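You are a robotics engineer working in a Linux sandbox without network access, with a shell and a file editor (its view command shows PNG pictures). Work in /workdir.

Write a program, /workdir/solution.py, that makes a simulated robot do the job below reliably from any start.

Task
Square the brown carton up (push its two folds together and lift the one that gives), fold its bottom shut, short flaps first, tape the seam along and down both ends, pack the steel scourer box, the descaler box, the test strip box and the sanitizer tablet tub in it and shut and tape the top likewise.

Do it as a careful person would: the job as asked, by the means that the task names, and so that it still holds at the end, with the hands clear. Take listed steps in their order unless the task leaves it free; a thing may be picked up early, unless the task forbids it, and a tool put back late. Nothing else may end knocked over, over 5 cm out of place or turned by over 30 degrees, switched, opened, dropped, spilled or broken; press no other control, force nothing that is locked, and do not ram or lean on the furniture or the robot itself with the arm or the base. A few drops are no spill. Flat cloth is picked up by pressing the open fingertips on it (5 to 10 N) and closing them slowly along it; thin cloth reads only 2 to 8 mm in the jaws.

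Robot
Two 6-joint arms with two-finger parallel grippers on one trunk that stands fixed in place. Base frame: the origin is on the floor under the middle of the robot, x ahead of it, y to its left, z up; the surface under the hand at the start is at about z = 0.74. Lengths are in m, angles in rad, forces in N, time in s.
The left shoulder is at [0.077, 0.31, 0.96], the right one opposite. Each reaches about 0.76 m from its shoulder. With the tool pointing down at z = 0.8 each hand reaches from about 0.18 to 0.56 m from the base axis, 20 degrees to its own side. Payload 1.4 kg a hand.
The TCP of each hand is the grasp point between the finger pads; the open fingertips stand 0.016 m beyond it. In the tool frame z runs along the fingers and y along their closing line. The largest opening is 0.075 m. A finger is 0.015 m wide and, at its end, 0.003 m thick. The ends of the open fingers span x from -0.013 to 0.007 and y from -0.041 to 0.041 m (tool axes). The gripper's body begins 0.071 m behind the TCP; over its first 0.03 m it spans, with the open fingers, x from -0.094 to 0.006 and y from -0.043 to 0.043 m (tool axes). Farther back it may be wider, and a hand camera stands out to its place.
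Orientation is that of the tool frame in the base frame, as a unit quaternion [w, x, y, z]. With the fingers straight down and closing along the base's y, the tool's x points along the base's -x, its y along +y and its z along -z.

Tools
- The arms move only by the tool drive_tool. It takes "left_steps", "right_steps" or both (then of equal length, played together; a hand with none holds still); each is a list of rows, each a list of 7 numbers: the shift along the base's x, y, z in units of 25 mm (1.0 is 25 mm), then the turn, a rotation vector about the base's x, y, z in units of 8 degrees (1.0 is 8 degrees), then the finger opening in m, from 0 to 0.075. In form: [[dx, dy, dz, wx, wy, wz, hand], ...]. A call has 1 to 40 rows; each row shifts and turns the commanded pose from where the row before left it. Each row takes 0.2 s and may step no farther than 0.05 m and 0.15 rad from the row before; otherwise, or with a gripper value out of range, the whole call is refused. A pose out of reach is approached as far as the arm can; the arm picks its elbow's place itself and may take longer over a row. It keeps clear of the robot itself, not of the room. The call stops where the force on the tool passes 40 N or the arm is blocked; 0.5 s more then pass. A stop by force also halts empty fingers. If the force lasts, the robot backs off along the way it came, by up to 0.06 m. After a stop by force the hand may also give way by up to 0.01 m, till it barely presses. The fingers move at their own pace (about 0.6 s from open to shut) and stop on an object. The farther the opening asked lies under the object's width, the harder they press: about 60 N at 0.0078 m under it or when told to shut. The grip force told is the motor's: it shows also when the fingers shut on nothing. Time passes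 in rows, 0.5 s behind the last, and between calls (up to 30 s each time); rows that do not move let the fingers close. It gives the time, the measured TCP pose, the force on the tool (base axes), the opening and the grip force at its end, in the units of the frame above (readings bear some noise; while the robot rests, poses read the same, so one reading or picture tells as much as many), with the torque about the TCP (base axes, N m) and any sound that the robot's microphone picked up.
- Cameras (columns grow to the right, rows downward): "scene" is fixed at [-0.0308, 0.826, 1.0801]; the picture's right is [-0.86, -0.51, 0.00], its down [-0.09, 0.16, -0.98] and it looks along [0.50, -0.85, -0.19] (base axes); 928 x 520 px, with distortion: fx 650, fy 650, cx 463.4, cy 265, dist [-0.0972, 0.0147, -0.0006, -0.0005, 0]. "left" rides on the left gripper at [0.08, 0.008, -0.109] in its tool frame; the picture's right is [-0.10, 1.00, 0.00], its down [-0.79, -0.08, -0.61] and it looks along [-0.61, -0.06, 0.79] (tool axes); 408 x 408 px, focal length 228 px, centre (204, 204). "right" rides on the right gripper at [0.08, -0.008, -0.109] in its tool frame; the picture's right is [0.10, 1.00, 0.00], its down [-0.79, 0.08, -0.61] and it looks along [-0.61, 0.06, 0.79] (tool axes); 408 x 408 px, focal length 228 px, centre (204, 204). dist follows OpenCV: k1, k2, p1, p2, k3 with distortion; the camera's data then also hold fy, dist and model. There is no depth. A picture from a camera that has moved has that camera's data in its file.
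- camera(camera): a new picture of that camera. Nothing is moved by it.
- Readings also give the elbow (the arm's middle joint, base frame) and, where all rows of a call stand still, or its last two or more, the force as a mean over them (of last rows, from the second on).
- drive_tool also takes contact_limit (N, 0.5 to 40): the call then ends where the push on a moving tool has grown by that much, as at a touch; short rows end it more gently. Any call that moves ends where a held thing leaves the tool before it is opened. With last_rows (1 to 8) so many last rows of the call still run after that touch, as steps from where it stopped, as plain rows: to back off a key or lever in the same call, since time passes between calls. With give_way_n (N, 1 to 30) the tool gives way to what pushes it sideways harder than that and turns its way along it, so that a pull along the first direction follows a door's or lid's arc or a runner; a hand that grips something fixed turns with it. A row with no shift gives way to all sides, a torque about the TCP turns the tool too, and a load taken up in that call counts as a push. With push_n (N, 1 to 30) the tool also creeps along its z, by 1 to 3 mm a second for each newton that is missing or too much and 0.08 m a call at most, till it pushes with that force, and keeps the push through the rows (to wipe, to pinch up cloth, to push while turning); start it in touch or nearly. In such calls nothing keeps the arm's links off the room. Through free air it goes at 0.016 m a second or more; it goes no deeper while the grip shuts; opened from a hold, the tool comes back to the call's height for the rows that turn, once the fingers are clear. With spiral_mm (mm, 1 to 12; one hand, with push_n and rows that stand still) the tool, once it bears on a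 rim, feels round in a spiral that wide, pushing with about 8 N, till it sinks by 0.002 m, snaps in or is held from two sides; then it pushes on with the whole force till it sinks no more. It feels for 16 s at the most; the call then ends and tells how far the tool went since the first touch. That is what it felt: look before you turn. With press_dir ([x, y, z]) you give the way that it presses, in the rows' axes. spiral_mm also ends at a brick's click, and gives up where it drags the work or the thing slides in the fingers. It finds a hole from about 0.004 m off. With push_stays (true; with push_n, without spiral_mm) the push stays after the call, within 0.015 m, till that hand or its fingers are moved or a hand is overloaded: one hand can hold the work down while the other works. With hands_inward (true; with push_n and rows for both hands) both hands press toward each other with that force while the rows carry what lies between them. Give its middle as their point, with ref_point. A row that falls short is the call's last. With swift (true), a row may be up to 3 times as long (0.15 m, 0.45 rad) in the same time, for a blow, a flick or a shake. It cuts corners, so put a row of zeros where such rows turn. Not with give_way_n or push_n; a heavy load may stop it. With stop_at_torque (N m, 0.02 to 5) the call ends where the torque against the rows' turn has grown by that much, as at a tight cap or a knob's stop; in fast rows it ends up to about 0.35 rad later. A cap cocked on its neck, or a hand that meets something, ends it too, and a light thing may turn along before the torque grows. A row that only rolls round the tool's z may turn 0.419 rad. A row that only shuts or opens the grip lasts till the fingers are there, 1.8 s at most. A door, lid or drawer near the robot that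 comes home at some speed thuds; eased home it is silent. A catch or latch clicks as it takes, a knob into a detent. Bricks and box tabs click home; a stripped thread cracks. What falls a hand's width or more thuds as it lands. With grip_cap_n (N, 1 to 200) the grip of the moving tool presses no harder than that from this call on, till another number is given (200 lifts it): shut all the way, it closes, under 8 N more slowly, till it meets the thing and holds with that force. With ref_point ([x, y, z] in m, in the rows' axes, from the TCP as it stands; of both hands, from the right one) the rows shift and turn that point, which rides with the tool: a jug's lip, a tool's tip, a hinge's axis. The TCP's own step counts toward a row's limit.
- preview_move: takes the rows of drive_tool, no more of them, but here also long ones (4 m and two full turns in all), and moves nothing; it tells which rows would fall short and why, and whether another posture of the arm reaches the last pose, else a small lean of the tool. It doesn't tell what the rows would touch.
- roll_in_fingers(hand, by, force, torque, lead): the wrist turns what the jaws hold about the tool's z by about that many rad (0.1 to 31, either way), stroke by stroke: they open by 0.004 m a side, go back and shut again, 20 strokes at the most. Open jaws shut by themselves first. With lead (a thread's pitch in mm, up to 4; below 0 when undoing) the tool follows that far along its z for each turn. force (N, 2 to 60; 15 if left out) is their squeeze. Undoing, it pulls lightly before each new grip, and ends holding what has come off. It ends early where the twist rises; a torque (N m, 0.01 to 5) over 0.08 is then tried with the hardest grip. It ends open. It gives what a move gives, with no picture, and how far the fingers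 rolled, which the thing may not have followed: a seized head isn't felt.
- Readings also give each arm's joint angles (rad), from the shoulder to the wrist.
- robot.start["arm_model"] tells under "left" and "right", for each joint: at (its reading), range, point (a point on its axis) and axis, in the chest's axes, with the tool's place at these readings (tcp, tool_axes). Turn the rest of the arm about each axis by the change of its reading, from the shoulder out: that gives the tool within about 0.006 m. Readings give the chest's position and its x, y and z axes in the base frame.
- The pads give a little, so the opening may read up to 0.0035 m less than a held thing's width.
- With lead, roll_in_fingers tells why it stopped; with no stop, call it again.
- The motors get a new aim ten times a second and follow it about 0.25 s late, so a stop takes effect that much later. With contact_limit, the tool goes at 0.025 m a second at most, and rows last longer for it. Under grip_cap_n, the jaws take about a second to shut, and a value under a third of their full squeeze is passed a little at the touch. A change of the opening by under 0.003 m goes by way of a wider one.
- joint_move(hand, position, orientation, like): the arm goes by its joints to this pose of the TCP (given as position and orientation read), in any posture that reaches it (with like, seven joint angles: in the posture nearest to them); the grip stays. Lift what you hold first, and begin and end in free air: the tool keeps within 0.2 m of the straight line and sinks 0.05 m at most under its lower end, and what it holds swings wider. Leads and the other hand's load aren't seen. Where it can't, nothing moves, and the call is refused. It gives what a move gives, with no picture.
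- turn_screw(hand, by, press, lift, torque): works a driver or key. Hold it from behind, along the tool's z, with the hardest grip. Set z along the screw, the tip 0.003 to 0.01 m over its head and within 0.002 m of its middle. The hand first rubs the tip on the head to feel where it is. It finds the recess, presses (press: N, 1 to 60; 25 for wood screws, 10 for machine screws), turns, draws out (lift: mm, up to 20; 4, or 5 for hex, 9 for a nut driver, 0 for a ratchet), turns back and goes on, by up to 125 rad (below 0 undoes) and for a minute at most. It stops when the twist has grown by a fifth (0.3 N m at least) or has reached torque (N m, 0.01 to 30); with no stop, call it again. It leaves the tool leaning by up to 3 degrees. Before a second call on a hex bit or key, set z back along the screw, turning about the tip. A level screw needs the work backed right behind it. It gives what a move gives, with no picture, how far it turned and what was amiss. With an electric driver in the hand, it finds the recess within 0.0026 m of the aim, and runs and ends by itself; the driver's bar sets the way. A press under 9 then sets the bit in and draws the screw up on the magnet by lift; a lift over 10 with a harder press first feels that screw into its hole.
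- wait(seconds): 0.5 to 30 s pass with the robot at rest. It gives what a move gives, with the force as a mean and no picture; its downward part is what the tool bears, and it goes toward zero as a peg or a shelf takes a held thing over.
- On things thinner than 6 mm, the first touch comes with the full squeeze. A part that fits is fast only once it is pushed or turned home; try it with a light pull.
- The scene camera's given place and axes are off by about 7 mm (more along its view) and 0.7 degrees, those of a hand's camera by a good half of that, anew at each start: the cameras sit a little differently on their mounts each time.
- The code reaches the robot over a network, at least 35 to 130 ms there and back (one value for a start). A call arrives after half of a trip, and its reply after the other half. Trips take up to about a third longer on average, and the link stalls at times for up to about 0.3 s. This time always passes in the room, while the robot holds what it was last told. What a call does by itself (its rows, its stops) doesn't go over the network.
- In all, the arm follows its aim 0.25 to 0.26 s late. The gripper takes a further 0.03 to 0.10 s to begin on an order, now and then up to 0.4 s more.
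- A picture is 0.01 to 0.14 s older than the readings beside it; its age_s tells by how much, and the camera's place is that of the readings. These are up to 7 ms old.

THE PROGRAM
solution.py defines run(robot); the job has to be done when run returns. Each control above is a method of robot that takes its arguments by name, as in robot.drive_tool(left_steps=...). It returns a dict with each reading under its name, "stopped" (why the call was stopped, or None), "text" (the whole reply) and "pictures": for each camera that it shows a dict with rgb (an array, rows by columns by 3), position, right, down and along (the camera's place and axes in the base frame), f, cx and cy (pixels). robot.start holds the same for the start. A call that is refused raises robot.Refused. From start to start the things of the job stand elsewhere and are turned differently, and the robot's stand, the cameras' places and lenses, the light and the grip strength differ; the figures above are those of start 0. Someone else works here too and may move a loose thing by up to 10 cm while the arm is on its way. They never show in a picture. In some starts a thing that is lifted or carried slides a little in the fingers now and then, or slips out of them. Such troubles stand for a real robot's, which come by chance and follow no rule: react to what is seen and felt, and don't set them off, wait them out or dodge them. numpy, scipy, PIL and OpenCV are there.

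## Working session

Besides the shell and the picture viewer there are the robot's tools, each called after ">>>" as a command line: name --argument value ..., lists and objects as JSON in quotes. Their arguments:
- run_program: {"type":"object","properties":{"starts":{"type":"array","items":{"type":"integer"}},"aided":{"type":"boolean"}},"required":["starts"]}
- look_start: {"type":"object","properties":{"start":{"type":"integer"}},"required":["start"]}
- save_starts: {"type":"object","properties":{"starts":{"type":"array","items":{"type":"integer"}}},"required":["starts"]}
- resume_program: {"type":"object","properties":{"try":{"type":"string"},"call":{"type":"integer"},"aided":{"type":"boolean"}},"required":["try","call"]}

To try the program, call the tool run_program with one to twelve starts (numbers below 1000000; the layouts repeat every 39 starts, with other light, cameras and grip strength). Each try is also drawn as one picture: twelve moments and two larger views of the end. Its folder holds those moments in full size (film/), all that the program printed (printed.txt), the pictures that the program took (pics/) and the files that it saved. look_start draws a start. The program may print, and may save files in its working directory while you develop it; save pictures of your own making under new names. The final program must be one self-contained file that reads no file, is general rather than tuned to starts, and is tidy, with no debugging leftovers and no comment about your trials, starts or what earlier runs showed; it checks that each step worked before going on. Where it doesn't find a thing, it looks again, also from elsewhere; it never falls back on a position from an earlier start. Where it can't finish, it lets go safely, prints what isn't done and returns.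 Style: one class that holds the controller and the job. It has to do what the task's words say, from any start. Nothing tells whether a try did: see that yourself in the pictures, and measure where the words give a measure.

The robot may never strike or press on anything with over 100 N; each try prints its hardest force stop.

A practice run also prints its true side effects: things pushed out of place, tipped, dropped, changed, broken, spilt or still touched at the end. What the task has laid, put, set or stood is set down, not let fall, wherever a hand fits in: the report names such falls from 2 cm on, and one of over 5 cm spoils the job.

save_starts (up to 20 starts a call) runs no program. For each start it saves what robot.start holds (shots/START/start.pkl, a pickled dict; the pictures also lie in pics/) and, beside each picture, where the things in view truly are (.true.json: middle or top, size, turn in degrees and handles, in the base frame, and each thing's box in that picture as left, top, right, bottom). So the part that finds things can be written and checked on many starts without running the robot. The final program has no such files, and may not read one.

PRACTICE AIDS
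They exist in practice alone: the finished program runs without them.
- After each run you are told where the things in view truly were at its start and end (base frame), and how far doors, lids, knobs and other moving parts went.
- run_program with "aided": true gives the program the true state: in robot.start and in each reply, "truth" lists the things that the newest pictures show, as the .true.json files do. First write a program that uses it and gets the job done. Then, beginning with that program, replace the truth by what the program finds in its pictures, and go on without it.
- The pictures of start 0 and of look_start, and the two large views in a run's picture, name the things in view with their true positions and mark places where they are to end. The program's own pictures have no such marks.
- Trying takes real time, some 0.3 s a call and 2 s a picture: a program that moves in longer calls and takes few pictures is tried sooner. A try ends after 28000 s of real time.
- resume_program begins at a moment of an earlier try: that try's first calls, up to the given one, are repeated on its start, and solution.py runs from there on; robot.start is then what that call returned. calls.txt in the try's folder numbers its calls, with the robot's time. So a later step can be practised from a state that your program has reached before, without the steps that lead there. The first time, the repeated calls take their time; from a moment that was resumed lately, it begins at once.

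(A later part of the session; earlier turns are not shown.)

```bash
cd /workdir && cat src/b_ctl.py src/b_plan.py
```

```text
class CartonJob:
    """Controller of both arms, perception and the steps of the job."""

    def __init__(self, robot):
        self.robot = robot
        self.reply = robot.start
        self.errors = {h: np.zeros(15) for h in SIDE}
        self.first_joints = {h: self.read_joints(h) for h in SIDE}
        self.opening = {h: OPEN for h in SIDE}
        self.payload = {h: (0.0, np.zeros(3)) for h in SIDE}
        self.held = {h: np.zeros((0, 4)) for h in SIDE}
        self.obstacles = {'table': [block([0.5, 0, TABLE - 0.1], [3, 3, 0.2])], 'platform': PLATFORM}
        self.carton, self.items, self.unpacked, self.squared = {}, {}, list(ITEMS), False
        self.rips, self.notch_height, self.aside, self.sag = 0, 0.013, 0, 0
        self.edge = self.gun = self.gun_home = self.gun_stand = self.grasp = None
        self.command, self.aim, self.lag, self.wrench = {}, {}, {}, {}
        for hand in SIDE:
            self.take_command(hand)

    # ------------------------------------------------------------------ arm control

    def read_joints(self, hand):
        q, s = self.reply[hand + '_joint angles'], -SIDE[hand]
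        return np.array([s * q[0], q[1], q[3], q[4], -s * (q[5] - np.pi / 2), s * q[6]])

    def place(self, hand, joints, at=(0, 0, 0), errors=None):
        """Where the tool point `at` truly is at these motor angles, and the tool's orientation."""
        errors = self.errors[hand] if errors is None else errors
        p, R, _ = forward(hand, joints + errors[:6])
        return p + R @ at + errors[6:9], R

    def pose(self, hand, at=(0, 0, 0)):
        return self.place(hand, self.read_joints(hand), at)

    def aimed(self, hand, at=(0, 0, 0)):
        return self.place(hand, self.aim[hand], at)

    def take_command(self, hand):
        """Take the pose in which the hand stands as the robot's command."""
        w, x, y, z = self.reply[hand + '_orientation']
        self.command[hand] = np.array(self.reply[hand + '_position']), Rotation.from_quat([x, y, z, w]).as_matrix()
        self.aim[hand] = self.read_joints(hand)
        self.lag[hand], self.wrench[hand] = np.zeros(6), np.zeros(6)

    def stay(self, hand):
        """After a move that was cut short, tell the robot anew to hold the hand where it is."""
        self.take_command(hand)
        with contextlib.suppress(self.robot.Refused):
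            self.reply = self.robot.joint_move(hand=hand, position=self.reply[hand + '_position'], orientation=self.reply[hand + '_orientation'],
                                               like=self.reply[hand + '_joint angles'])

    def solve(self, hand, p, R, at=(0, 0, 0)):
        """Motor angles that put the tool point `at` at this pose, or just short of it, and their distance from the limits."""
        a = inverse(hand, np.asarray(p) - R @ at - self.errors[hand][6:9], R) - self.errors[hand][:6]
        a += np.clip(LOW[2] + 0.1 - a[2], 0, 0.5) * np.array([0, -0.5, 1, -0.5, 0, 0])
        return a, min((a - LOW).min(), (HIGH - a).min())

    def move(self, step=0.03, rows=1, **paths):
        """Drive one or both hands through waypoints, both in time with each other.

        A waypoint is a dict with any of p (place of the tool point `at`), R, w (opening) and F (force
        to exert there), or with q for motor angles; what is left out stays as it is.
        """
        paths = {h: path if isinstance(path, list) else [path] for h, path in paths.items()}
        now = {h: (self.aim[h], self.opening[h], self.wrench[h]) for h in paths}
        samples = {h: [] for h in paths}
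        for k in range(max(map(len, paths.values()))):
            legs = {h: self.leg(h, now[h], path[k] if k < len(path) else {}, step) for h, path in paths.items()}
            count = max(rows, *(n for n, _ in legs.values()))
            for h, (_, along) in legs.items():
                samples[h] += [along((i + 1) / count) for i in range(count)]
                now[h] = samples[h][-1]
        self.play(samples)

    def leg(self, hand, start, to, step):
        """The number of rows that one leg of a path needs, and its state as a function of progress."""
        a0, opening, wrench0 = start
        at = np.asarray(to.get('at', (0, 0, 0)), float)
        p0, R0 = self.place(hand, a0, at)
        p1, R1 = np.asarray(to.get('p', p0), float), to.get('R', R0)
        spin = turn_vector(R1 @ R0.T)
        wrench1 = wrench0
        if 'F' in to:
            wrench1 = np.r_[to['F'], np.cross(R1 @ at, to['F'])]
        if 'q' in to:
            need = np.abs((to['q'] - a0) * [1.3, 1.3, 1.3, 1, 1, 0.8]).max() / min(0.1, 3 * step)
        else:
            need = max(np.linalg.norm(p1 - p0) / step, np.linalg.norm(spin) / min(0.1, 5 * step))

        def along(f):
            if 'q' in to:
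                a = a0 + f * (to['q'] - a0)
            else:
                a, margin = self.solve(hand, p0 + f * (p1 - p0), turn(f * spin) @ R0, at)
                if margin < -0.03:
                    raise Failed(f'the {hand} arm cannot reach {np.round(p1, 3)}')
            return a, float(to.get('w', opening)), wrench0 + f * (wrench1 - wrench0)

        return int(np.ceil(need + np.linalg.norm(wrench1[:3] - wrench0[:3]) / 2.5 - 1e-6)), along

    def play(self, samples):
        """Send the samples as rows. The command leads by what friction, payload and pressing take."""
        rows = {h: [] for h in samples}
        for step in zip(*samples.values()):
            targets = {}
            for hand, (a, opening, wrench) in zip(samples, step):
                change = a - self.aim[hand]
                wanted = np.sign(change) * friction(a) - self.lag[hand]
                self.lag[hand] += np.clip(wanted, -3 * np.abs(change), 3 * np.abs(change))
                self.aim[hand], self.opening[hand], self.wrench[hand] = a, opening, wrench
                weight, centre = self.payload[hand]
                torque = jacobian(hand, a, np.zeros(3)).T @ wrench + jacobian(hand, a, centre)[2] * weight
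                lead = self.lag[hand] + torque / STIFFNESS
                lead /= max(1, np.linalg.norm(forward(hand, a + lead)[0] - forward(hand, a)[0]) / 0.085)
                p, R, _ = forward(hand, np.clip(a + lead, LOW + 0.01, HIGH - 0.01))
                targets[hand] = p - self.command[hand][0], turn_vector(R @ self.command[hand][1].T)
                self.command[hand] = p, R
            parts = int(max(max(np.linalg.norm(d) / 0.049, np.linalg.norm(t) / 0.148) for d, t in targets.values())) + 1
            for hand, (d, t) in targets.items():
                rows[hand] += [[*(d / parts / 0.025).tolist(), *(t / parts / rad(8)).tolist(), self.opening[hand]]] * parts
        for k in range(0, max(map(len, rows.values())), 40):
            self.reply = self.robot.drive_tool(**{h + '_steps': r[k:k + 40] for h, r in rows.items()})
            self.rips += len(re.findall(r'\brip\b', self.reply['text']))
            if self.reply['stopped'] or 'out of reach' in self.reply['text']:
                why = self.reply['stopped'] or 'out of reach'
                for hand in SIDE:
                    self.stay(hand)
                raise Failed(f'a move was stopped ({why})')

    def settle(self, *hands, within=0.001, tries=5):
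        """Take out what friction leaves of the position error of hands that touch nothing."""
        for _ in range(tries):
            off = [h for h in hands if np.linalg.norm(self.pose(h, TIP)[0] - self.aimed(h, TIP)[0]) > within]
            if not off:
                break
            for hand in off:
                error = self.aim[hand] - self.read_joints(hand)
                way = np.sign(error)
                lag = way * np.maximum(way * (self.lag[hand] + error), 0.75 * friction(self.aim[hand]))
                self.lag[hand] = np.where(np.abs(error) * LEVER > within / 2, np.clip(lag, -0.08, 0.08), self.lag[hand])
            self.move(**{hand: {} for hand in off})

    def follow(self, paths, first=0, last=None, step=0.015):
        self.move(step, **{hand: path[first:last] for hand, path in paths.items()})

    def persist(self, paths, k, step):
        """Go on to waypoint k, and take that up again if a jolt stops it."""
        for _ in range(2):
            with contextlib.suppress(Failed):
                return self.follow(paths, k, k + 1, step)
        self.follow(paths, k, k + 1, step)

    def push(self, paths, first=0, last=None, within=0.005, most=4):
        """Follow waypoints against a resistance along their `way`, harder or softer where a hand trails or leads; tells whether they got through."""
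        extra = dict.fromkeys(paths, 0.0)
        for ways in list(zip(*paths.values()))[first:last]:
            for _ in range(3):
                self.move(0.012, **{h: dict(to, F=to['F'] + extra[h] * to['way']) for h, to in zip(paths, ways)})
                behind = {h: (to['p'] - self.pose(h, to['at'])[0]) @ to['way'] for h, to in zip(paths, ways)}
                for hand, to in zip(paths, ways):
                    give = to['way'] @ jacobian(hand, self.aim[hand], to['at'])[:3]
                    extra[hand] = np.clip(extra[hand] + 0.7 * behind[hand] / (give / STIFFNESS @ give), -most / 2, most)
                if max(behind.values()) < within:
                    break
            if max(behind.values()) > 3 * within:
                return False
        return True

    def grips(self, hand):
        return self.reply[hand + '_width'] > self.opening[hand] + 0.0012

    def unload(self, hand):
        self.payload[hand], self.held[hand] = (0.0, np.zeros(3)), np.zeros((0, 4))

    def withdraw(self):
        """Note what has slipped out, ease off, and raise the hands from whatever they touch."""
        for hand in SIDE:
            if not self.grips(hand):
                self.unload(hand)
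        if self.grasp and 'gun' not in self.obstacles and not len(self.held['right']):
            point, R = self.grasp
            p, tool = self.pose('right', -R.T @ point)
            self.note_gun(np.r_[p[:2], np.arctan2(*(tool @ R[0])[1::-1])])
        with contextlib.suppress(Failed):
            self.move(**{hand: dict(F=np.zeros(3)) for hand in SIDE})
        for hand in SIDE:
            self.stay(hand)
            p, R = self.aimed(hand)
            if p[2] < TABLE + 0.24:
                a, margin = self.solve(hand, p + 0.09 * UP - 0.015 * R[:, 2], R)
                with contextlib.suppress(Failed):
                    self.move(0.015, **{hand: dict(q=a if margin > 0 else self.aim[hand] - [0, 0.22, 0, 0, 0, 0])})

    # ------------------------------------------------------------------ planning

    def slabs(self, *but):
        return np.array([s for name, slabs in self.obstacles.items() if name not in but for s in slabs])

    def balls(self, hand, joints, openings):
        centres, radii, keep = arm_balls(hand, joints + self.errors[hand][:6], openings, self.held[hand])
        return centres + self.errors[hand][6:9], radii, keep

    def postures(self, hand, path):
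        """The motor angles at each of these waypoints."""
        if 'q' in path[0]:
            return np.array([to['q'] for to in path])
        p = np.array([to['p'] - to['R'] @ to['at'] if 'at' in to else to['p'] for to in path])
        return inverse(hand, p - self.errors[hand][6:9], np.array([to['R'] for to in path])) - self.errors[hand][:6]

    def shortfalls(self, paths, fixed):
        """By how much these paths lack joint range and clearance: 0 is ample, from 1 on they cannot be run.

        The robot stops short of its platform and its own arms by its readings, so those gaps count without their errors.
        A waypoint's `avoid` holds blocks that stand there at that moment only, `spare` a gap for the fingertips too.
        """
        lacks, balls = {}, {}
        for hand in SIDE:
            path = paths.get(hand) or [dict(q=self.aim[hand])]
            a = self.postures(hand, path)
            centres, radii, keep = self.balls(hand, a, [to.get('w', self.opening[hand]) for to in path])
            p, _, (shoulder, elbow, *_) = forward(hand, a)
            as_read = centres - (self.place(hand, a)[0] - p)[:, None]
            balls[hand] = centres, as_read, radii
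            if hand not in paths:
                continue
            room, wanted = gaps(centres, fixed), np.maximum(keep, [[to.get('spare', -1)] for to in path])
            if 'avoid' in path[0]:
                blocks = [to.get('avoid', path[0]['avoid']) for to in path]
                room = np.minimum(room, gaps(centres, np.array([np.resize(b, (max(map(len, blocks)), 8, 3)) for b in blocks])))
            own = np.stack([shoulder + f * (elbow - shoulder) for f in np.linspace(0, 1, 7)] + [shoulder - 0.05 * UP, shoulder - 0.1 * UP], 1)
            lacks[hand, 'joints'] = np.c_[np.maximum(LOW + 0.16 - a, a + 0.16 - HIGH) / 0.15, (0.8 - a[:, 2]) / 0.4]
            lacks[hand, 'things'] = (wanted + radii - room) / np.maximum(wanted, 0.008)
            lacks[hand, 'platform'] = (0.027 + radii - gaps(as_read, PLATFORM)) / 0.015
            posts = np.r_[MAST, arm_base(other(hand)) + np.outer([-0.08, -0.04, 0, 0.04], UP)]
            lacks[hand, 'posts'] = (0.085 + radii - distances(as_read, posts).min(2)) / 0.022
            lacks[hand, 'own arm'] = (0.09 - (distances(as_read, own).min(2) - radii)[:, :len(TOOL_BALLS)].min(1)) / 0.028
            lacks[hand, 'jumps'] = np.abs(np.diff(a, axis=0)) - (9 if 'apart' in path[0] else 1.2)
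        (*left, left_radii), (*right, right_radii) = balls.values()
        lacks['other arm'] = (0.028 + left_radii - (np.minimum(*map(distances, left, right)) - right_radii).min(2)) / 0.026
        self.lacks = lacks
        return np.maximum(np.concatenate([lack.ravel() for lack in lacks.values()]), 0)

    def choose(self, plan, usual, spread, but=(), tries=6):
        """The parameters near the usual ones for which `plan` gives paths with ample room, and their worst shortfall."""
        fixed, usual, spread = self.slabs(*but), np.asarray(usual, float), np.asarray(spread, float)
        random, best = np.random.default_rng(0), None
        for k in range(tries):
            fit = least_squares(lambda x: np.r_[self.shortfalls(plan(*(usual + spread * x)), fixed), 0.3 * x],
                                random.uniform(-1.8, 1.8, len(usual)) * (k > 0), bounds=(-2, 2), max_nfev=25, ftol=0.003)
            best = fit if best is None or fit.cost < best.cost else best
            worst = best.fun[:-len(usual)].max()
            if worst < 0.5:
                break
        return usual + spread * best.x, worst

    def planned(self, plan, usual, spread, but=()):
        x, worst = self.choose(plan, usual, spread, but)
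        if worst > 1:
            raise Failed('there is no room for the arms')
        return plan(*x)

    def free_spot(self, size, usual, spread):
        """A pose near the usual one at which a footprint of this size is on the table, clear of other things and of the gun's own place."""
        things = self.slabs('table', 'carton')
        home = gun_slabs(*self.gun_home)
        rim = np.array([(a, b, 0) for a in np.linspace(-1, 1, 9) for b in np.linspace(-1, 1, 9) if 1 in (abs(a), abs(b))]) * [*size, 0] / 2

        def misfit(x):
            spot = usual + spread * x
            points = rim @ rz(spot[2]).T + [spot[0], spot[1], TABLE + 0.02]
            lacks = np.r_[(0.025 - gaps(points, things)) / 0.005, (self.edge + 0.11 - spot[0]) / 0.01, -gaps(points, home) / 0.015 * self.squared]
            return np.r_[np.maximum(lacks, 0), x]

        return usual + spread * least_squares(misfit, np.zeros(3)).x

    def approach(self, paths):
        self.travel(**{hand: path[0] for hand, path in paths.items()})

    def travel(self, **goals):
        """Bring the hands through free air to these waypoints, round whatever stands between."""
        ends = {h: self.postures(h, [to])[0] for h, to in goals.items()}
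        widths = {h: to.get('w', self.opening[h]) for h, to in goals.items()}

        def plan(*x):
            paths = {}
            for (hand, end), bends in zip(ends.items(), np.reshape(x, (-1, 2, 6))):
                f = np.linspace(0, 1, 13)[1:, None]
                way = self.aim[hand] + f * (end - self.aim[hand]) + np.sin(np.pi * f * [1, 2]) @ bends
                paths[hand] = [dict(q=q, w=np.interp(t, [0.3, 0.7], [self.opening[hand], widths[hand]]), spare=min(0.025, 0.15 * min(t, 1 - t)))
                               for q, t in zip(way, f[:, 0])]
            return paths

        self.move(step=0.04, **self.planned(plan, np.zeros(12 * len(goals)), np.full(12 * len(goals), 0.4)))
```

```bash
cd /workdir && cat src/a_head.py
```

```text
import contextlib
import functools
import itertools
import re

import cv2
import numpy as np
from scipy.ndimage import binary_fill_holes, map_coordinates
from scipy.optimize import least_squares
from scipy.spatial.transform import Rotation

SIDE = {'left': 1, 'right': -1}
TABLE = 0.74
UP = np.array([0, 0, 1.0])
DOWN = np.diag([-1.0, 1, -1])
CORNERS = np.array(list(itertools.product((0, 1.0), repeat=3)))

# Arm: link frames, joint limits, joint stiffness (N m / rad) and the lag that friction causes (rad).
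FLANGE = np.array([[0, 0, 1], [0, 1, 0], [-1, 0, 0.0]])
WRIST_TO_TCP = np.array([0.044, 0, 0.1663])
LOW = np.array([-2.5, -1.536, 0.3, -1.536, -1.536, -2.059])
HIGH = np.array([2.5, 2.059, 3.054, 1.536, 1.536, 2.059])
LEVER = np.array([0.45, 0.45, 0.35, 0.25, 0.18, 0.06])
STIFFNESS = np.array([80, 80, 80, 10, 10, 10.0])
LAG = np.radians([0.22, 0.1, 0.62, 0.8, 0.8, 0.72])
OPEN = 0.075
TIP = np.array([0.005, 0, 0.016])
OUTER_TIP = TIP - [0, OPEN / 2, 0]
CAMERA = np.array([0.08, 0, -0.109])

# Views of the flat carton that tell most about each arm's errors: distance, dip, swing and roll.
SURVEY = {'right': ((0.44, 55, -40, 40), (0.34, 40, -50, -60), (0.34, 70, -10, 50), (0.38, 45, 30, 80), (0.42, 40, 45, 10)),
          'left': ((0.44, 45, -20, -80), (0.42, 40, 25, -70), (0.26, 45, 20, 30), (0.42, 40, -40, 30), (0.44, 55, -55, 40))}

# Balls (x, y, z, radius) that cover one finger, from its pad outward, and the rest of the hand.
FINGER_BALLS = np.array([(-3, 2, 11, 5), (-3, 3, 0, 7), (-5, 6, -18, 11), (-25, 5, -18, 9), (-7, 8, -38, 14), (-30, 8, -38, 14), (-50, 6, -40, 10),
                         (-8, 11, -60, 15), (-35, 11, -60, 15), (-62, 10, -58, 13), (-85, 10, -60, 11)]) / 1000
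HAND_BALLS = np.array([*itertools.product((-77, -44, -11), (-27, 0, 27), [-85], [19]), (-44, 0, -115, 33), (-44, 0, -145, 33),
                       (-44, 0, -180, 34), (15, 0, -125, 10), (40, 0, -125, 10), (62, 0, -125, 10), (87, 0, -120, 21)]) / 1000
TOOL_BALLS = np.r_[FINGER_BALLS, FINGER_BALLS * [1, -1, 1, 1], HAND_BALLS]

# Outlines of the open fingertips in the right hand's picture (px), and the points that they start from.
TIP_OUTLINES = (np.array([(-21, 25), (-3, 0), (0, 0), (2, 2), (3, 12), (1, 27)], float),
                np.array([(-7, 27), (-7, 11), (-3.5, 1.5), (-1, 0), (2, 0.5), (16, 25)], float))
TIP_POINTS = np.array([[0.0068, -0.0385, 0.0145], [0.0066, 0.0397, 0.0145]])
HAND_OUTLINE = np.array([(142, 165), (110, 195), (45, 243), (2, 300), (60, 408), (340, 408), (385, 298), (272, 176),
                         (252, 180), (252, 300), (205, 300), (195, 272), (143, 268), (151, 185)], float)

# Views of the squared carton, tried in turn, of its inside and of its right end.
CARTON_VIEWS = (dict(left=(0.45, 42, -25, -70), right=(0.41, 40, 0, 0)), dict(left=(0.45, 50, -10, 0), right=(0.36, 48, 25, -20)))
INSIDE_VIEW, END_VIEW = (0.33, 88, 0, 0), (0.25, 45, 60, 0)

# Carton: inner length and width, height of the long walls, flap length, board thickness.
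LENGTH, WIDTH, HEIGHT, FLAP, BOARD = 0.24, 0.17, 0.112, 0.086, 0.0035
END, FLANK = LENGTH / 2 + BOARD, WIDTH / 2 + BOARD

# Poses (x, y, yaw) of the carton in which both arms can work on it, and in which the left one can tip it.
WORK_SPOT, TIPPING_SPOT = np.array([0.39, -0.2, -1.3]), np.array([0.42, -0.22, -1.75])

# Things to pack: their size, and their place in the carton, along and across it. The tub stands on the descaler box:
# only the lowest box fits under the sweep of a short flap, so the others keep to the middle.
ITEMS = {'steel scourer box': (0.095, 0.055, 0.045), 'descaler box': (0.09, 0.05, 0.036), 'test strip box': (0.075, 0.04, 0.026),
         'sanitizer tablet tub': (0.05, 0.05, 0.045)}
BERTHS = dict(zip(ITEMS, ((0.003, 0.039), (-0.007, -0.028), (0.085, -0.033), (-0.004, -0.029))))

# Hue (degrees), saturation, and how strictly other hues are left out.
COLOURS = {'card': (35, 0.36, 0.8), 'gun': (2, 0.8, 1.6), 'floor': (15, 0.4, 2.5),
           **dict(zip(ITEMS, ((218, 0.45, 1), (134, 0.25, 0.7), (49, 0.75, 1.5), (-10, 0.6, 1.6))))}

# Tape gun, in its own axes: x from the handle to the nose, z up as it lies.
GUN_HEIGHT, GUN_WEIGHT, GUN_MIDDLE, HANDLE_WIDTH = 0.029, 4.5, np.array([0.02, 0, 0]), 0.022
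ROLL, ROLLER, ROLLER_RADIUS = np.array([0.0376, 0.0077, 0]), np.array([0.1405, -0.05, 0]), 0.013
GUN_BALLS = np.array([(-138, -17, 0, 18), (-105, -17, 0, 18), (-70, -17, 0, 18), (-35, -17, 0, 18), (105, -35, 0, 28),
                      *[(37 + 32 * np.cos(a), 7.5 + 32 * np.sin(a), 0, 29) for a in np.arange(6) * np.pi / 3],
                      (140, -50, 15, 14), (140, -50, -15, 14), (127, -25, 15, 14), (127, -25, -15, 14)]) / 1000


def turn(vector):
    return Rotation.from_rotvec(np.asarray(vector, float)).as_matrix()


def turn_vector(matrix):
    return Rotation.from_matrix(matrix).as_rotvec()


def axis_turn(axis, angle):
    R = np.zeros(np.shape(angle) + (3, 3))
    i, k = (axis + 1) % 3, (axis + 2) % 3
    R[..., axis, axis] = 1
    R[..., i, i] = R[..., k, k] = np.cos(angle)
    R[..., k, i] = np.sin(angle)
    R[..., i, k] = -R[..., k, i]
    return R


rx, ry, rz = (functools.partial(axis_turn, axis) for axis in range(3))


def rad(degrees):
    return np.radians(degrees)


def unit(v):
    return np.asarray(v, float) / np.linalg.norm(v)


def heading(a):
    return np.array([np.cos(a), np.sin(a), 0])


def frame(z, x):
    """The orientation with this z axis whose x axis is nearest to the given one."""
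    z = unit(z)
    x = unit(x - z * (z @ x))
    return np.c_[x, np.cross(z, x), z]


def other(hand):
    return 'left' if hand == 'right' else 'right'


def arm_base(hand):
    return np.array([0.06, 0.3 * SIDE[hand], 0.96])


def forward(hand, joints):
    """TCP position, tool orientation and the shoulder, elbow and two wrist points, for one or many sets of joint angles."""
    a = joints.T
    swung = rz(a[0])
    upper, fore, last = (swung @ ry(angle) for angle in (a[1], a[1] + a[2] - np.pi / 2, a[1] + a[2] + a[3] - np.pi / 2))
    shoulder = arm_base(hand) + 0.02 * swung[..., 0]
    elbow = shoulder + 0.264 * upper[..., 2]
    pitch = elbow + fore @ [0.245, 0, 0.06]
    wrist = pitch + 0.074 * last[..., 0]
    R = last @ rz(a[4]) @ rx(a[5]) @ FLANGE
    return wrist + R @ WRIST_TO_TCP, R, (shoulder, elbow, pitch, wrist, fore[..., 2], last[..., 2])


def inverse(hand, p, R):
    """Joint angles for one or many TCP poses. If a pose is too far away, the elbow bends backward."""
    x, y, z = (p - R @ WRIST_TO_TCP - arm_base(hand)).T
    yaw = np.arctan2(y, x)
    M = np.moveaxis(rz(-yaw) @ R @ FLANGE.T, (-2, -1), (0, 1))
    pitch = np.arctan2(-M[2, 0], M[0, 0])
    pitch += 2 * np.pi * (pitch < -np.pi / 2)
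    r, z = np.hypot(x, y) - 0.02 - 0.074 * np.cos(pitch), z + 0.074 * np.sin(pitch)
    upper, fore = 0.264, np.hypot(0.245, 0.06)
    c = (r * r + z * z - upper ** 2 - fore ** 2) / (2 * upper * fore)
    bend = np.arccos(np.clip(c, -1, 1)) - 3 * np.maximum(c - 1, 0)
    shoulder = np.arctan2(r, z) - np.arctan2(fore * np.sin(bend), upper + fore * np.cos(bend))
    elbow = bend + np.arctan2(0.06, 0.245)
    return np.array([yaw, shoulder, elbow, pitch - shoulder - elbow + np.pi / 2,
                     np.arcsin(np.clip(M[1, 0], -1, 1)), np.arctan2(-M[1, 2], M[1, 1])]).T


def jacobian(hand, a, at):
    """Velocity and turn rate of the tool point `at` for each joint."""
    p, R, (shoulder, elbow, pitch, wrist, _, swing) = forward(hand, a)
    side = rz(a[0])[:, 1]
    axes = np.array([UP, side, side, side, swing, R[:, 2]])
    pivots = np.array([arm_base(hand), shoulder, elbow, pitch, wrist, wrist])
    return np.c_[np.cross(axes, p + R @ at - pivots), axes].T


def friction(a):
    """How far each joint lags behind its command. The shoulder's friction grows with its load."""
    reach = 0.264 * np.sin(a[1]) + 0.252 * np.sin(a[1] + a[2] - 0.24)
    return LAG + [0, rad(2.6) * abs(reach), 0, 0, 0, 0]


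def arm_balls(hand, joints, openings, held):
    """Balls that cover an arm in each of several postures: their centres, their radii and the gap that each should keep."""
    p, R, (shoulder, elbow, pitch, wrist, fore, swing) = forward(hand, joints)
    tool = np.r_[TOOL_BALLS, held]
    spread = np.r_[np.repeat([0.5, -0.5], len(FINGER_BALLS)), np.zeros(len(HAND_BALLS) + len(held))]
    centres = p[:, None] + (tool[:, :3] + np.outer(openings, spread)[..., None] * [0, 1, 0]) @ R.transpose(0, 2, 1)
    links = [shoulder + f * (elbow - shoulder) for f in (0.5, 0.75, 1)] + [wrist + 0.05 * swing]
    links += [pitch + f * (elbow + 0.06 * fore - pitch) for f in np.linspace(0, 1, 6)]
    keep = np.r_[np.clip(-0.25 * TOOL_BALLS[:, 2] - 0.002, -0.005, 0.015), np.full(len(held), -0.012), np.full(len(links), 0.02)]
    return np.concatenate([centres, np.stack(links, 1)], 1), np.r_[tool[:, 3], np.full(len(links), 0.04)], keep


def distances(points, others):
    """From each point to each of the others, in each of several postures."""
    squares = (points ** 2).sum(-1)[..., None] + (others ** 2).sum(-1)[..., None, :] - 2 * points @ others.swapaxes(-1, -2)
    return np.sqrt(np.abs(squares))


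def gaps(points, slabs):
    """The distance of each point from the nearest block. With a leading axis, each set of points has its own blocks."""
    edges = slabs[..., [4, 2, 1], :] - slabs[..., :1, :]
    size = np.linalg.norm(edges, axis=-1, keepdims=True)
    axes = edges / size
    middle = axes @ (slabs[..., 0, :] + slabs[..., 7, :])[..., None] / 2
    along = axes.reshape(*axes.shape[:-3], -1, 3) @ points.swapaxes(-1, -2)
    beyond = np.abs(along.reshape(*along.shape[:-2], -1, 3, along.shape[-1]) - middle) - size / 2
    return (np.sqrt((np.maximum(beyond, 0) ** 2).sum(-2)) + np.minimum(beyond.max(-2), 0)).min(-2)


def block(centre, size, axes=np.eye(3)):
    edges = (axes * size).T
    return slab(centre - edges.sum(0) / 2, *edges)


def slab(corner, a, b, c):
    """The eight corners of the block that three edges span."""
    return corner + CORNERS @ np.array([a, b, c])


def drum(centre, radius, height):
    return np.array([centre + radius * heading(a) + z * UP for a in np.arange(16) * np.pi / 8 for z in (-height / 2, height / 2)])


def carton_slabs(corner, bottom, top):
    """Walls and flaps about the carton's middle: x along the long walls, z from bottom to top.

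    `corner` is the angle between the walls, `bottom` and `top` how far the four flaps are folded in.
    """
    long, short = np.array([LENGTH, 0, 0]), WIDTH * heading(-corner)
    start, slabs = -(long + short) / 2, []
    for k, side in enumerate((long, short, -long, -short)):
        along = unit(side)
        out = np.array([-along[1], along[0], 0])
        half = HEIGHT / 2 - k % 2 * 0.004
        slabs.append(slab(start - half * UP, side, 2 * half * UP, BOARD * out))
        for end, fold in ((-UP, bottom[k]), (UP, top[k])):
            way, face = np.cos(fold) * end - np.sin(fold) * out, np.cos(fold) * out + np.sin(fold) * end
            hinge = start + half * end + BOARD / 2 * out + 0.003 * along
            slabs.append(slab(hinge - BOARD / 2 * face, side - 0.006 * along, FLAP * way, BOARD * face))
        start = start + side
    return np.array(slabs)


def carton_model(x, y, yaw, roll, corner, bottom, top):
    """The carton on the table. `yaw` points along the long walls to the right, `roll` turns it about that line."""
    slabs = carton_slabs(corner, bottom, top) @ (rz(yaw) @ rx(roll)).T
    return slabs + [x, y, TABLE - slabs[..., 2].min()]


def upper_end(state):
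    return 'top' if np.cos(state['roll']) > 0 else 'bottom'


def flat_carton(x, y, yaw):
    return carton_model(x, y, yaw, -np.pi / 2, rad(2), np.zeros(4), np.zeros(4))


def pairs(long, short):
    """Fold angles of the four flaps of one end, from degrees."""
    return rad([long, short, long, short])


def gun_slabs(x, y, yaw):
    parts = (((-0.088, -0.02, 0), (0.13, 0.022, 0.028)), (ROLL, (0.11, 0.11, 0.054)), ((0.12, -0.04, 0), (0.07, 0.05, 0.056)))
    return np.array([block(np.array(centre), size) for centre, size in parts]) @ rz(yaw).T + [x, y, TABLE + GUN_HEIGHT]


def gun_reds(x, y, yaw):
    """The red parts of the tape gun: the hub of its roll, and its handle."""
    parts = drum(ROLL + 0.0245 * UP, 0.0375, 0.001), block(np.array([-0.0875, -0.02, 0]), (0.127, 0.021, 0.027))
    return [part @ rz(yaw).T + [x, y, TABLE + GUN_HEIGHT] for part in parts]


def item_pieces(size, x, y, yaw):
    """The coloured part of an item: a whole box, or the lid of the round tub."""
    if size[0] == size[1]:
        return [drum(np.array([x, y, TABLE + size[2] - 0.0065]), size[0] / 2 - 0.0005, 0.011)]
    return [block(np.array([x, y, TABLE + size[2] / 2]), size, rz(yaw))]


def leaflet(x, y, yaw):
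    """The leaning sheet, from the middle of its foot."""
    axes = rz(yaw) @ rx(rad(64))
    return [block([x, y, TABLE] + 0.148 * axes[:, 1], (0.425, 0.296, 0.003), axes)]


def pointing(way, dip, swing=0, roll=0):
    """A tool along this level direction, dipped, swung about the vertical and rolled, all in degrees."""
    return rz(np.arctan2(way[1], way[0]) + rad(swing)) @ ry(rad(dip)) @ FLANGE @ rz(rad(roll))


def blend(ends, f):
    """Values between the first and the second half of `ends`."""
    first, last = np.reshape(ends, (2, -1))
    return first + f * (last - first)


PLATFORM = block([-0.04, 0, 0.7], [0.404, 0.88, 0.32])[None]
CLEAR_OF_PLATFORM = 0.197
MAST = np.array([(-0.04, 0, z) for z in np.arange(0.88, 1.3, 0.04)])

# How the right hand may hold the gun: the point on the handle and the tool's orientation, in the gun's axes.
GRASPS = [(np.array([x, -0.019, z]), ry(-rad(tilt)) @ DOWN @ rz(rad(roll))) for x, z, tilt, roll in (
    (-0.07, -0.005, 25, 0), (-0.062, 0.003, -3, 0), (-0.07, -0.005, 42, 0), (-0.06, -0.005, -25, 180), (-0.06, -0.005, 0, 180), (-0.052, -0.005, 20, 180))]
TO_TAPE = GRASPS[-1]


def project(view, points, eye=None):
    position, axes = eye or view['eye']
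    q = (points - position) @ axes
    return q[..., :2] / np.maximum(q[..., 2:], 0.01) * view['f'] + [view['cx'], view['cy']]


def on_plane(view, pixels, height):
    """Where the rays through these pixels meet a level plane."""
    position, axes = view['eye']
    rays = np.concatenate([(pixels - [view['cx'], view['cy']]) / view['f'], np.ones_like(pixels[..., :1])], -1) @ axes.T
    return position + rays * (height - position[2]) / np.minimum(rays[..., 2:], -1e-6)


def in_sight(view, points):
    """The pixels of these points, and whether the picture shows them."""
    pixels = project(view, points)
    return pixels, sample(view['hidden'], pixels, order=0, mode='constant', cval=1) == 0


def sample(image, pixels, **options):
    return map_coordinates(image, np.moveaxis(pixels[..., ::-1], -1, 0), **{'order': 1, 'mode': 'nearest', **options})


def tint(view, colour):
    """How much each pixel has of one of the COLOURS: 0 for grey and other hues, 1 for the full colour."""
    if colour not in view:
        hue, saturation, strictness = COLOURS[colour]
        chroma = view['chroma'] * np.exp(-1j * rad(hue)) / saturation
        tiles = 2 * np.maximum(tint(view, 'floor') - 0.35, 0) if colour == 'card' else 0
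        share = np.clip(chroma.real - strictness * np.abs(chroma.imag) - tiles, 0, 1.2)
        view[colour] = np.maximum(share, 0.8 * binary_fill_holes(share > 0.5) * (colour in ITEMS))
    return view[colour]


def outline(view, pieces, eye=None, step=5):
    """Points on the silhouette of these convex pieces, as (corner, corner, fraction), with their normals and pixels."""
    height, width = view['rgb'].shape[:2]
    covered = np.zeros((2 * height, 2 * width), np.uint8)
    points = np.concatenate(pieces)
    corners, first, places = np.clip(project(view, points, eye), -3000, 3000), 0, []
    for piece in pieces:
        hull = first + cv2.convexHull(corners[first:first + len(piece)].astype(np.float32), returnPoints=False)[:, 0]
        cv2.fillConvexPoly(covered, np.int32(np.round(corners[hull] * 32)), 1, 8, 4)
        ring = np.r_[hull, hull[0]]
        arc = np.r_[0, np.cumsum(np.linalg.norm(np.diff(corners[ring], axis=0), axis=1))]
        at = np.interp(np.arange(step / 2, arc[-1], step), arc, np.arange(len(ring)))
        places.append(np.c_[ring[at.astype(int)], ring[at.astype(int) + 1], at % 1])
        first += len(piece)
    places = np.concatenate(places)
    edges = corners[places[:, 1].astype(int)] - corners[places[:, 0].astype(int)]
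    normals = edges[:, ::-1] * [1, -1] / np.linalg.norm(edges, axis=1, keepdims=True)
    pixels = project(view, on_edges(pieces, places), eye)
    keep = ((pixels > 3) & (pixels < [width - 4, height - 4])).all(1)
    for off in (0.8, 2.5):
        keep &= sample(covered, 2 * (pixels + off * normals), order=0) == 0
    return places[keep], normals[keep], pixels[keep]


def on_edges(pieces, places):
    a, b = np.concatenate(pieces)[places[:, :2].astype(int).T]
    return a + places[:, 2:] * (b - a)


def find_edges(view, colour, pixels, normals, reach):
    """How far along each normal the colour ends, and whether it does."""
    steps = np.arange(-reach - 2, reach + 2.1, 0.5)
    line = pixels[:, None] + normals[:, None] * steps[:, None]
    value, blind = sample(tint(view, colour), line), sample(view['hidden'], line, order=0, mode='constant', cval=1)
    drop, steps = value[:, :-6] - value[:, 6:], steps[3:-3]
    drop[(blind[:, :-6] | blind[:, 6:] > 0) | (value[:, 6:] > 0.45)] = 0
    best = np.argmax(drop * np.exp(-0.5 * (steps / reach / 1.5) ** 2), 1)
    strength = drop[np.arange(len(best)), best]
    weight = np.clip(drop - strength[:, None] / 2, 0, None) * (np.abs(steps - steps[best][:, None]) <= 2.5)
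    return (weight * steps).sum(1) / (weight.sum(1) + 1e-9), (strength > 0.4) & (np.abs(steps[best]) < reach)


def contrast(views, colour, pieces, shifts, grid):
    """How well the silhouette parts this colour from others, at each of these shifts, which lie `grid` apart."""
    score = np.zeros(len(shifts))
    for view in views:
        band = max(2, round(0.6 * grid * view['f'] / np.linalg.norm(view['eye'][0] - pieces[0][0])))
        if (colour, band) not in view:
            blurred = cv2.GaussianBlur(tint(view, colour), (0, 0), band / 2)
            view[colour, band] = np.pad((np.minimum(blurred, 0.8) - 0.4) * (1 - view['hidden']), 1)
        image = view[colour, band]
        places, normals, _ = outline(view, pieces, step=2 * band)
        pixels = project(view, on_edges(pieces, places) + shifts[:, None]) + 1.5
        for off, weight in ((-2.5, 0.5), (-1, 1), (1, -1)):
            x, y = np.clip(pixels + off * band * normals, 0, len(image) - 1).astype(int).T
            score += weight * band * image[y, x].sum(0)
    return score


def overreach(views, colour, pieces):
    """How many pixels of other colours the silhouette covers."""
    count = 0
    for view in views:
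        covered = np.zeros_like(view['hidden'])
        for piece in pieces:
            cv2.fillConvexPoly(covered, cv2.convexHull(np.int32(np.clip(project(view, piece), -3000, 3000) * 16)), 1, 8, 4)
        count += np.maximum(1 - tint(view, colour) / 0.4, 0)[covered > view['hidden']].sum()
    return count


def search(views, colour, shape, middle, extent, grid, yaws):
    """The best contrast that the shape has on a grid round `middle`, and its x, y and yaw there."""
    steps = np.arange(-extent, extent + 1e-6, grid)
    shifts = np.array([(x, y, 0) for x in steps for y in steps])
    scores = np.array([contrast(views, colour, shape(*middle[:2], yaw), shifts, grid) for yaw in yaws])
    k, i = np.unravel_index(scores.argmax(), scores.shape)
    return scores.max(), np.r_[middle[:2] + shifts[i, :2], yaws[k]]


def fit_outline(views, colour, scene, guess, leeway, reaches):
    """Fit the parameters from which `scene` makes pieces and camera poses, so that the silhouettes lie on the colour's edges.

    Gives the parameters, their covariance, and how many of the silhouettes' points are in view and how many of them on an edge.
    """
    x, spread = np.asarray(guess, float), np.diag(np.square(leeway))
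    for reach in reaches:
        pieces, eyes = scene(x)
        marks, in_view = [], 0
        for view, eye in zip(views, eyes):
            places, normals, pixels = outline(view, pieces, eye, 4)
            offsets, found = find_edges(view, colour, pixels, normals, reach)
            marks.append((places[found], normals[found], (pixels + normals * offsets[:, None])[found]))
            in_view += np.sum(sample(view['hidden'], pixels, order=0) == 0)

        def misfit(x):
            pieces, eyes = scene(x)
            return np.concatenate([((project(view, on_edges(pieces, places), eye) - seen) * normals).sum(1)
                                   for view, eye, (places, normals, seen) in zip(views, eyes, marks)] + [(x - guess) / leeway])

        def loss(squares):
            scale = np.r_[np.full(len(squares) - len(x), max(0.7, reach / 4) ** 2), np.full(len(x), 1e6)]
            return np.array([scale * np.log1p(squares / scale), 1 / (1 + squares / scale), 0 * squares])

        fit = least_squares(misfit, x, x_scale=leeway, loss=loss, max_nfev=6)
        x, spread = fit.x, np.linalg.inv(fit.jac.T @ fit.jac)
    return x, spread, in_view, np.sum(np.abs(fit.fun[:-len(x)]) < 1.5)


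def fit_shape(views, colour, shape, guess, leeway, reaches=(8, 4, 3), sway=0):
    """The shape's parameters that fit these views, how many points of its silhouette lie on an edge, and their share of those in view.

    With `sway`, each camera may be a little off its place.
    """
    n, shape = len(guess), functools.cache(shape)
    slack = np.tile(np.repeat([0.002, 0.005], 3), len(views) * sway)

    def scene(x):
        eyes = [view['eye'] for view in views]
        return shape(*x[:n]), [(p + off[:3], turn(off[3:]) @ R) for (p, R), off in zip(eyes, x[n:].reshape(-1, 6))] or eyes

    x, _, in_view, matched = fit_outline(views, colour, scene, np.r_[guess, 0 * slack], np.r_[leeway, slack], reaches)
    return x[:n], matched, matched / max(in_view, 1)


def search_carton(views, state):
    """The carton's state with the pose on the table that suits these views best."""
    pose = np.array([state['x'], state['y'], state['yaw']])
    for extent, grid, swing in ((0.12, 0.015, 35), (0.03, 0.0075, 14)):
        _, pose = search(views, 'card', lambda x, y, yaw: carton_model(**dict(state, x=x, y=y, yaw=yaw)),
                         pose, extent, grid, pose[2] + rad(np.arange(-swing, swing + 1, 7)))
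    return dict(state, x=pose[0], y=pose[1], yaw=pose[2])


def fit_carton(views, state, reaches, sway=0):
    """The carton's state fitted to these views, how well it suits them, and the share of its outline that they show.

    Until its bottom's short flaps are folded in, its corners give.
    """
    end, give = upper_end(state), 0.03 if state['bottom'][1::2].min() > rad(45) else 0.25

    def changed(x, y, yaw, corner, *folds):
        return {**state, 'x': x, 'y': y, 'yaw': yaw, 'corner': corner, end: np.array(folds)}

    x, matched, share = fit_shape(views, 'card', lambda *x: carton_model(**changed(*x)), [*map(state.get, ('x', 'y', 'yaw', 'corner')), *state[end]],
                                  [0.02, 0.02, 0.2, give, *[0.03] * 4], reaches, sway)
    return changed(*x), 15 * matched * share - overreach(views, 'card', carton_model(**changed(*x))), share * (matched > 50)


def patches(view, name):
    """The places of the patches that have an item's colour and about its size, and how large a pixel is there."""
    length, width, height = ITEMS[name]
    _, _, stats, centroids = cv2.connectedComponentsWithStats(np.uint8(tint(view, name) > 0.5) * (1 - view['hidden']))
    for area, p in zip(stats[1:, 4], on_plane(view, centroids[1:], TABLE + 0.7 * height)):
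        pixel = np.linalg.norm(p - view['eye'][0]) / view['f']
        if 0.25 < area * pixel ** 2 / (length * width) < 4 and pixel < 0.003 and 0.1 < p[0] < 0.9:
            yield p, pixel


def shows_tape(views, points, across):
    """Whether these points of the carton are taped: tape is about twice as strongly coloured as the card beside it."""
    taped = np.zeros(len(points), bool)
    for view in views:
        strength = cv2.GaussianBlur(np.abs(view['chroma']), (0, 0), 1.5)
        on, beside = (sum(sample(strength, project(view, points + side * across)) for side in (off, -off)) for off in (0.011, 0.055))
        taped |= (on > 1.4 * beside) & in_sight(view, points)[1]
    return taped


def find_fingertips(view):
    """Pixels of the two open fingertips, or None where they do not stand out from what is behind them."""
    mirror = -SIDE[view['hand']]
    grey, found = view['rgb'].max(2).astype(np.float32)[:, ::mirror], []
    for shape, best in zip(TIP_OUTLINES, ((141, 171), (265, 181))):
        along = np.linspace(0, len(shape) - 1, 400)
        line = np.c_[[np.interp(along, range(len(shape)), c) for c in shape.T]].T
        arc = np.r_[0, np.cumsum(np.linalg.norm(np.diff(line, axis=0), axis=1))]
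        line = line[np.searchsorted(arc, np.arange(0.5, arc[-1]))]
        normals = np.gradient(line, axis=0) @ [[0, -1], [1, 0]]
        normals /= np.linalg.norm(normals, axis=1, keepdims=True)
        for reach, step in ((22, 1), (1.2, 0.1)):
            tries = np.stack(np.meshgrid(*[np.arange(-reach, reach + 0.01, step)] * 2), -1).reshape(-1, 1, 2) + best
            outer, inner = sample(grey, tries + line + normals), sample(grey, tries + line - normals)
            contrast = ((outer - inner) / (outer + inner + 20)).mean(1)
            best = tries[contrast.argmax(), 0]
        if contrast.max() < 0.2:
            return None
        found.append(best if mirror > 0 else [len(grey[0]) - 1 - best[0], best[1]])
    return np.array(found)


class Failed(Exception):
    """A step of the job did not work."""
```

```bash
cd /workdir && cat src/f_pack.py; sleep 100; cat tmp/dry_all.txt; cat tmp/d0.txt tmp/d1.txt | cut -c1-250
```

```text
    # ------------------------------------------------------------------ packing

    def note_item(self, name, p, yaw, size):
        self.items[name] = p, yaw, size
        self.obstacles[name] = [block(p + size[2] / 2 * UP, size, rz(yaw))]

    def gripping(self, name, p, yaw, tilt, shift, lean, lift, play):
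        """The waypoint with the fingers about an item that stands there. The hand tilts toward its camera, along the item."""
        length, width, height = self.items[name][2]
        lift += max(height - 0.01, 0.02) + width / 2 * abs(rad(lean))
        return dict(p=p + (shift * (length - width) - 0.005) * heading(yaw) + lift * UP, w=min(OPEN, width + play),
                    R=rz(yaw) @ rx(rad(lean)) @ ry(-rad(tilt)) @ DOWN, spare=0.002, apart=True)

    def plan_carry(self, name, hand, setting_down, usual, spread, but):
        """The best way for this hand to take the item and go on as `setting_down` says, and its worst shortfall."""
        p, yaw, size = self.items[name]
        out = self.outward(hand, p)
        ways, leeway = ([np.arctan2(out[1], out[0])], 50) if size[0] == size[1] else ([yaw, yaw + np.pi], 6)
        best = None, np.inf
        for way in (way for way in ways if heading(way) @ out > -0.6):
            def plan(tilt, shift, swing, lean, *rest):
                take = [dict(self.gripping(name, p, way + rad(swing), tilt, shift, lean, lift, 0.024), avoid=self.obstacles['carton']) for lift in (0.06, 0)]
                return {hand: take + setting_down(tilt, shift, *rest)}

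            x, worst = self.choose(plan, [22, 0, 0, 0, *usual], [spread[0], 0.25, leeway, 4, *spread[1:]], but=[name, *but], tries=2)
            if worst < best[1]:
                best = plan(*x)[hand], worst
        return best

    def plan_stowing(self, name):
        """The right hand's way with the item from the table to its berth. At the end of the carton it goes in clear of the flap."""
        middle, u, v = self.carton_axes()
        floor = 2 * BOARD + (name == 'sanitizer tablet tub') * self.items['descaler box'][2][2]
        berth, inward = np.r_[middle[:2], TABLE + floor] + BERTHS[name] @ np.array([u, v]), -u * (BERTHS[name][0] > 0.05)
        rim = HEIGHT + FLAP + BOARD
        walls = np.array([block(np.r_[middle[:2], TABLE + rim / 2] + (half + 0.03) * way, (0.06, 0.3, rim), np.c_[way, np.cross(UP, way), UP])
                          for half, out in ((LENGTH / 2, u), (WIDTH / 2, v)) for way in (out, -out)])

        def setting_down(tilt, shift, lean_above, lean, steeper):
            stages = ((lean_above, rim - floor + 0.022, 0.02), ((lean + lean_above) / 2, rim - floor - 0.075, 0.018), (lean, 0.05, 0), (lean, 0.006, 0), (lean, 0, 0))
            return [dict(self.gripping(name, berth + gap * inward, self.carton['yaw'], tilt - steeper, shift, angle, lift, 0.008), avoid=walls)
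                    for angle, lift, gap in stages]

        return self.plan_carry(name, 'right', setting_down, [0, 0, 0], [12, 9, 9, 4], ['carton'])

    def plan_relay(self, name):
        """The left hand's way with the item to a free place from where the right hand can stow it."""
        p, yaw, size = self.items[name]
        spots = np.array([(x, y, TABLE + 0.03) for x in np.arange(max(self.edge, 0.25) + 0.04, 0.46, 0.02) for y in np.arange(-0.08, 0.13, 0.02)])
        room = gaps(spots, self.slabs(name, 'table')) - 0.05
        far = np.max([np.linalg.norm((spots - arm_base(hand))[:, :2], axis=1) for hand in SIDE], 0)
        order = [k for k in np.argsort(np.maximum(far, 0.43) - 3 * np.minimum(room, 0.035)) if room[k] > 0.01]
        best, least = None, 0.9
        for k, way in itertools.product(order[:6:2], rad([-35, -70, 10])):
            spot = np.r_[spots[k, :2], TABLE]

            def setting_down(tilt, shift, lean, swing):
                return [self.gripping(name, spot, way + rad(swing), tilt, shift, lean, lift, 0.022) for lift in (0.06, 0.04, 0.02, 0)]

            path, worst = self.plan_carry(name, 'left', setting_down, [0, 0], [20, 3, 6], [])
            self.note_item(name, spot, way, size)
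            worst = max(worst, self.plan_stowing(name)[1] if worst < least else 1)
            self.note_item(name, p, yaw, size)
            if worst < least:
                best, least = (path, spot, way), worst
            if least < 0.5:
                break
        return best

    def carry_item(self, name, hand, path):
        """Take the item and set it down along this path; tells whether it was still there to be taken."""
        over, at, *onward = path
        p, yaw, size = self.items[name]
        self.travel(**{hand: dict(over, w=OPEN)})
        if not self.make_out_item([self.look(hand)], name):
            raise Failed(f'the {name} is not where it was')
        now, turned, size_now = self.items[name]
        turned = ((turned - yaw + np.pi / 2) % np.pi - np.pi / 2) * (size[0] > size[1])
        if size_now != size or np.linalg.norm(now - p) > 0.01 or abs(turned) > rad(8):
            return False
        over, at = (dict(to, p=now + rz(turned) @ (to['p'] - p), R=rz(turned) @ to['R']) for to in (over, at))
        self.move(0.012, **{hand: [dict(over, p=over['p'] - 0.015 * UP), at]})
        self.settle(hand, within=0.002, tries=2)
        self.move(rows=4, **{hand: dict(w=size[1] - 0.006)})
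        if not self.grips(hand):
            self.move(rows=3, **{hand: dict(w=size[2] - 0.006)})
        misfit, other_way = self.reply[hand + '_width'] + 0.001 - np.array(size[1:])
        if abs(misfit) > 0.005:
            self.move(rows=3, **{hand: at})
            if abs(other_way) < 0.005 and size[0] > size[1]:
                self.note_item(name, now, yaw + turned, (size[0], size[2], size[1]))
            raise Failed(f'the {name} is not in the fingers')
        corners = (self.obstacles.pop(name)[0] - at['p']) @ at['R']
        self.held[hand] = np.c_[corners + 0.3 * (corners.mean(0) - corners), np.full(8, 0.012)]
        try:
            self.move(0.015, **{hand: dict(p=over['p'])})
            self.set_down(hand, onward)
        except Failed:
            if self.grips(hand):
                if np.linalg.norm((self.aimed(hand)[0] - onward[0]['p'])[:2]) < 0.05:
                    self.move(0.015, **{hand: dict(onward[0], w=self.opening[hand])})
                self.set_down(hand, [dict(at, p=at['p'] + lift * UP) for lift in (0.06, 0.04, 0.02, 0)])
            raise
        return True

    def set_down(self, hand, path):
        """Lower what the hand holds along this path, let it go and come back."""
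        holding = [dict(to, w=self.opening[hand]) for to in path]
        self.travel(**{hand: holding[0]})
        self.move(0.02, **{hand: holding[1:-2]})
        self.settle(hand, within=0.002, tries=2)
        self.move(0.008, **{hand: holding[-2:]})
        self.note('down', self.pose(hand)[0] - path[-1]['p'], self.reply[hand + '_width'])
        if not self.grips(hand) or self.pose(hand)[0][2] > path[-1]['p'][2] + 0.018:
            raise Failed('the item does not come down in its place')
        self.move(rows=3, **{hand: dict(w=path[-1]['w'])})
        self.unload(hand)
        self.move(0.02, **{hand: [dict(p=path[-1]['p'] + 0.03 * UP), *path[-3::-1]]})

    def shove(self, hand, name, edge, way, far):
        """Put a fingertip down beside this point of a thing that is out of grasp, and push it that way."""
        def plan(*lean):
            return {hand: [dict(p=edge + gone * way + lift * UP, R=pointing(self.outward(hand, edge), *lean), w=0, at=TIP)
                           for gone, lift in ((-0.025, 0.045), (-0.025, 0), (far, 0), (far - 0.015, 0.06))]}

        self.park(other(hand))
        paths = self.planned(plan, [60, 0, 0], [20, 20, 50], but=[name])
        self.approach(paths)
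        self.follow(paths, 1, step=0.008)

    def drag(self, name, shift):
        """Press a fingertip on an item and drag it by that much."""
        p, yaw, size = self.items[name]
        top = p + min(size) * UP

        def plan(hand, *lean):
            return {hand: [dict(p=top + gone * shift + lift * UP, R=pointing(self.outward(hand, p), *lean), w=0, at=TIP, F=push * (0.4 * unit(shift) - UP))
                           for gone, lift, push in ((0, 0.05, 0), (0, 0, 0), (0, 0, 5.5), (1, 0, 5.5), (1, 0, 0), (1, 0.06, 0))]}

        for hand in SIDE:
            self.park(other(hand))
            lean, worst = self.choose(functools.partial(plan, hand), [70, 0, 0], [18, 20, 50], but=[name])
            if worst < 1:
                self.approach(plan(hand, *lean))
                self.follow(plan(hand, *lean), 1, step=0.008)
                self.note_item(name, p + shift, yaw, size)
                return self.find_items([name])
        raise Failed(f'the {name} is out of reach')

    def free_item(self, name):
        """Drag an item that is out of grasp to a place nearby where a hand can take it."""
        p, yaw, size = self.items[name]
        nearest, things = self.obstacles[name][0][:, 0].min(), self.slabs(name, 'table', 'platform')
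        spine = p + np.outer([-0.5, 0, 0.5], (size[0] - size[1]) * heading(yaw)) + 0.02 * UP

        def cost(shift):
            room = min(gaps(spine + gone * shift, things).min() for gone in (0.5, 1)) - size[1] / 2
            return np.linalg.norm(shift) + 0.7 * np.linalg.norm(p + shift - [0.3, 0.03, TABLE]) + 4 * max(0, 0.008 - room)

        for shift in sorted((far * heading(a) for far in (0.04, 0.06, 0.08, 0.11) for a in rad(np.arange(0, 360, 20))), key=cost):
            if nearest + shift[0] > max(CLEAR_OF_PLATFORM + 0.012, self.edge + 0.01):
                self.note_item(name, p + shift, yaw, size)
                free = any(self.plan_carry(name, hand, lambda *_: [], [], [12], [])[1] < 0.5 for hand in SIDE)
                self.note_item(name, p, yaw, size)
                if free:
                    return self.drag(name, shift)
        raise Failed(f'there is no room to take the {name}')

    def pack_next(self, stretch):
        """Stow the next item if the right hand can take it, or else bring it into its reach. With `stretch` it also reaches over to the left."""
        name = self.unpacked[0]
        if self.obstacles[name][0][:, 0].min() < CLEAR_OF_PLATFORM:
            return self.free_item(name)
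        path, worst = self.plan_stowing(name)
        if worst < 0.9 and self.items[name][0][1] < (0.2 if stretch else 0.14):
            if self.carry_item(name, 'right', path):
                self.find_carton()
                self.find_packed()
                if name in self.unpacked:
                    raise Failed(f'the {name} is not in the carton')
            return
        relay = self.plan_relay(name)
        self.park('right')
        if not relay:
            self.free_item(name)
        elif self.carry_item(name, 'left', relay[0]):
            self.note_item(name, *relay[1:], self.items[name][2])
        self.park('left')
0 shift 0 ok spot [399, -200] -74 48s sim 849
1 shift 43 ok spot [390, -200] -74 42s sim 843 | plan_standing_up 1.0 l platform [1, 15] 1.0; l things [3, 13] 0.9
14 shift 82 (drag stee [206, 98] [40, -69]) ok spot [382, -216] -74 47s sim 838
22 shift 85 (drag stee [200, 161] [61, -51]) ok spot [386, -200] -75 57s sim 924 | plan_standing_up 1.8 l posts [0, 33] 1.8; l platform [1, 13] 1.0
```

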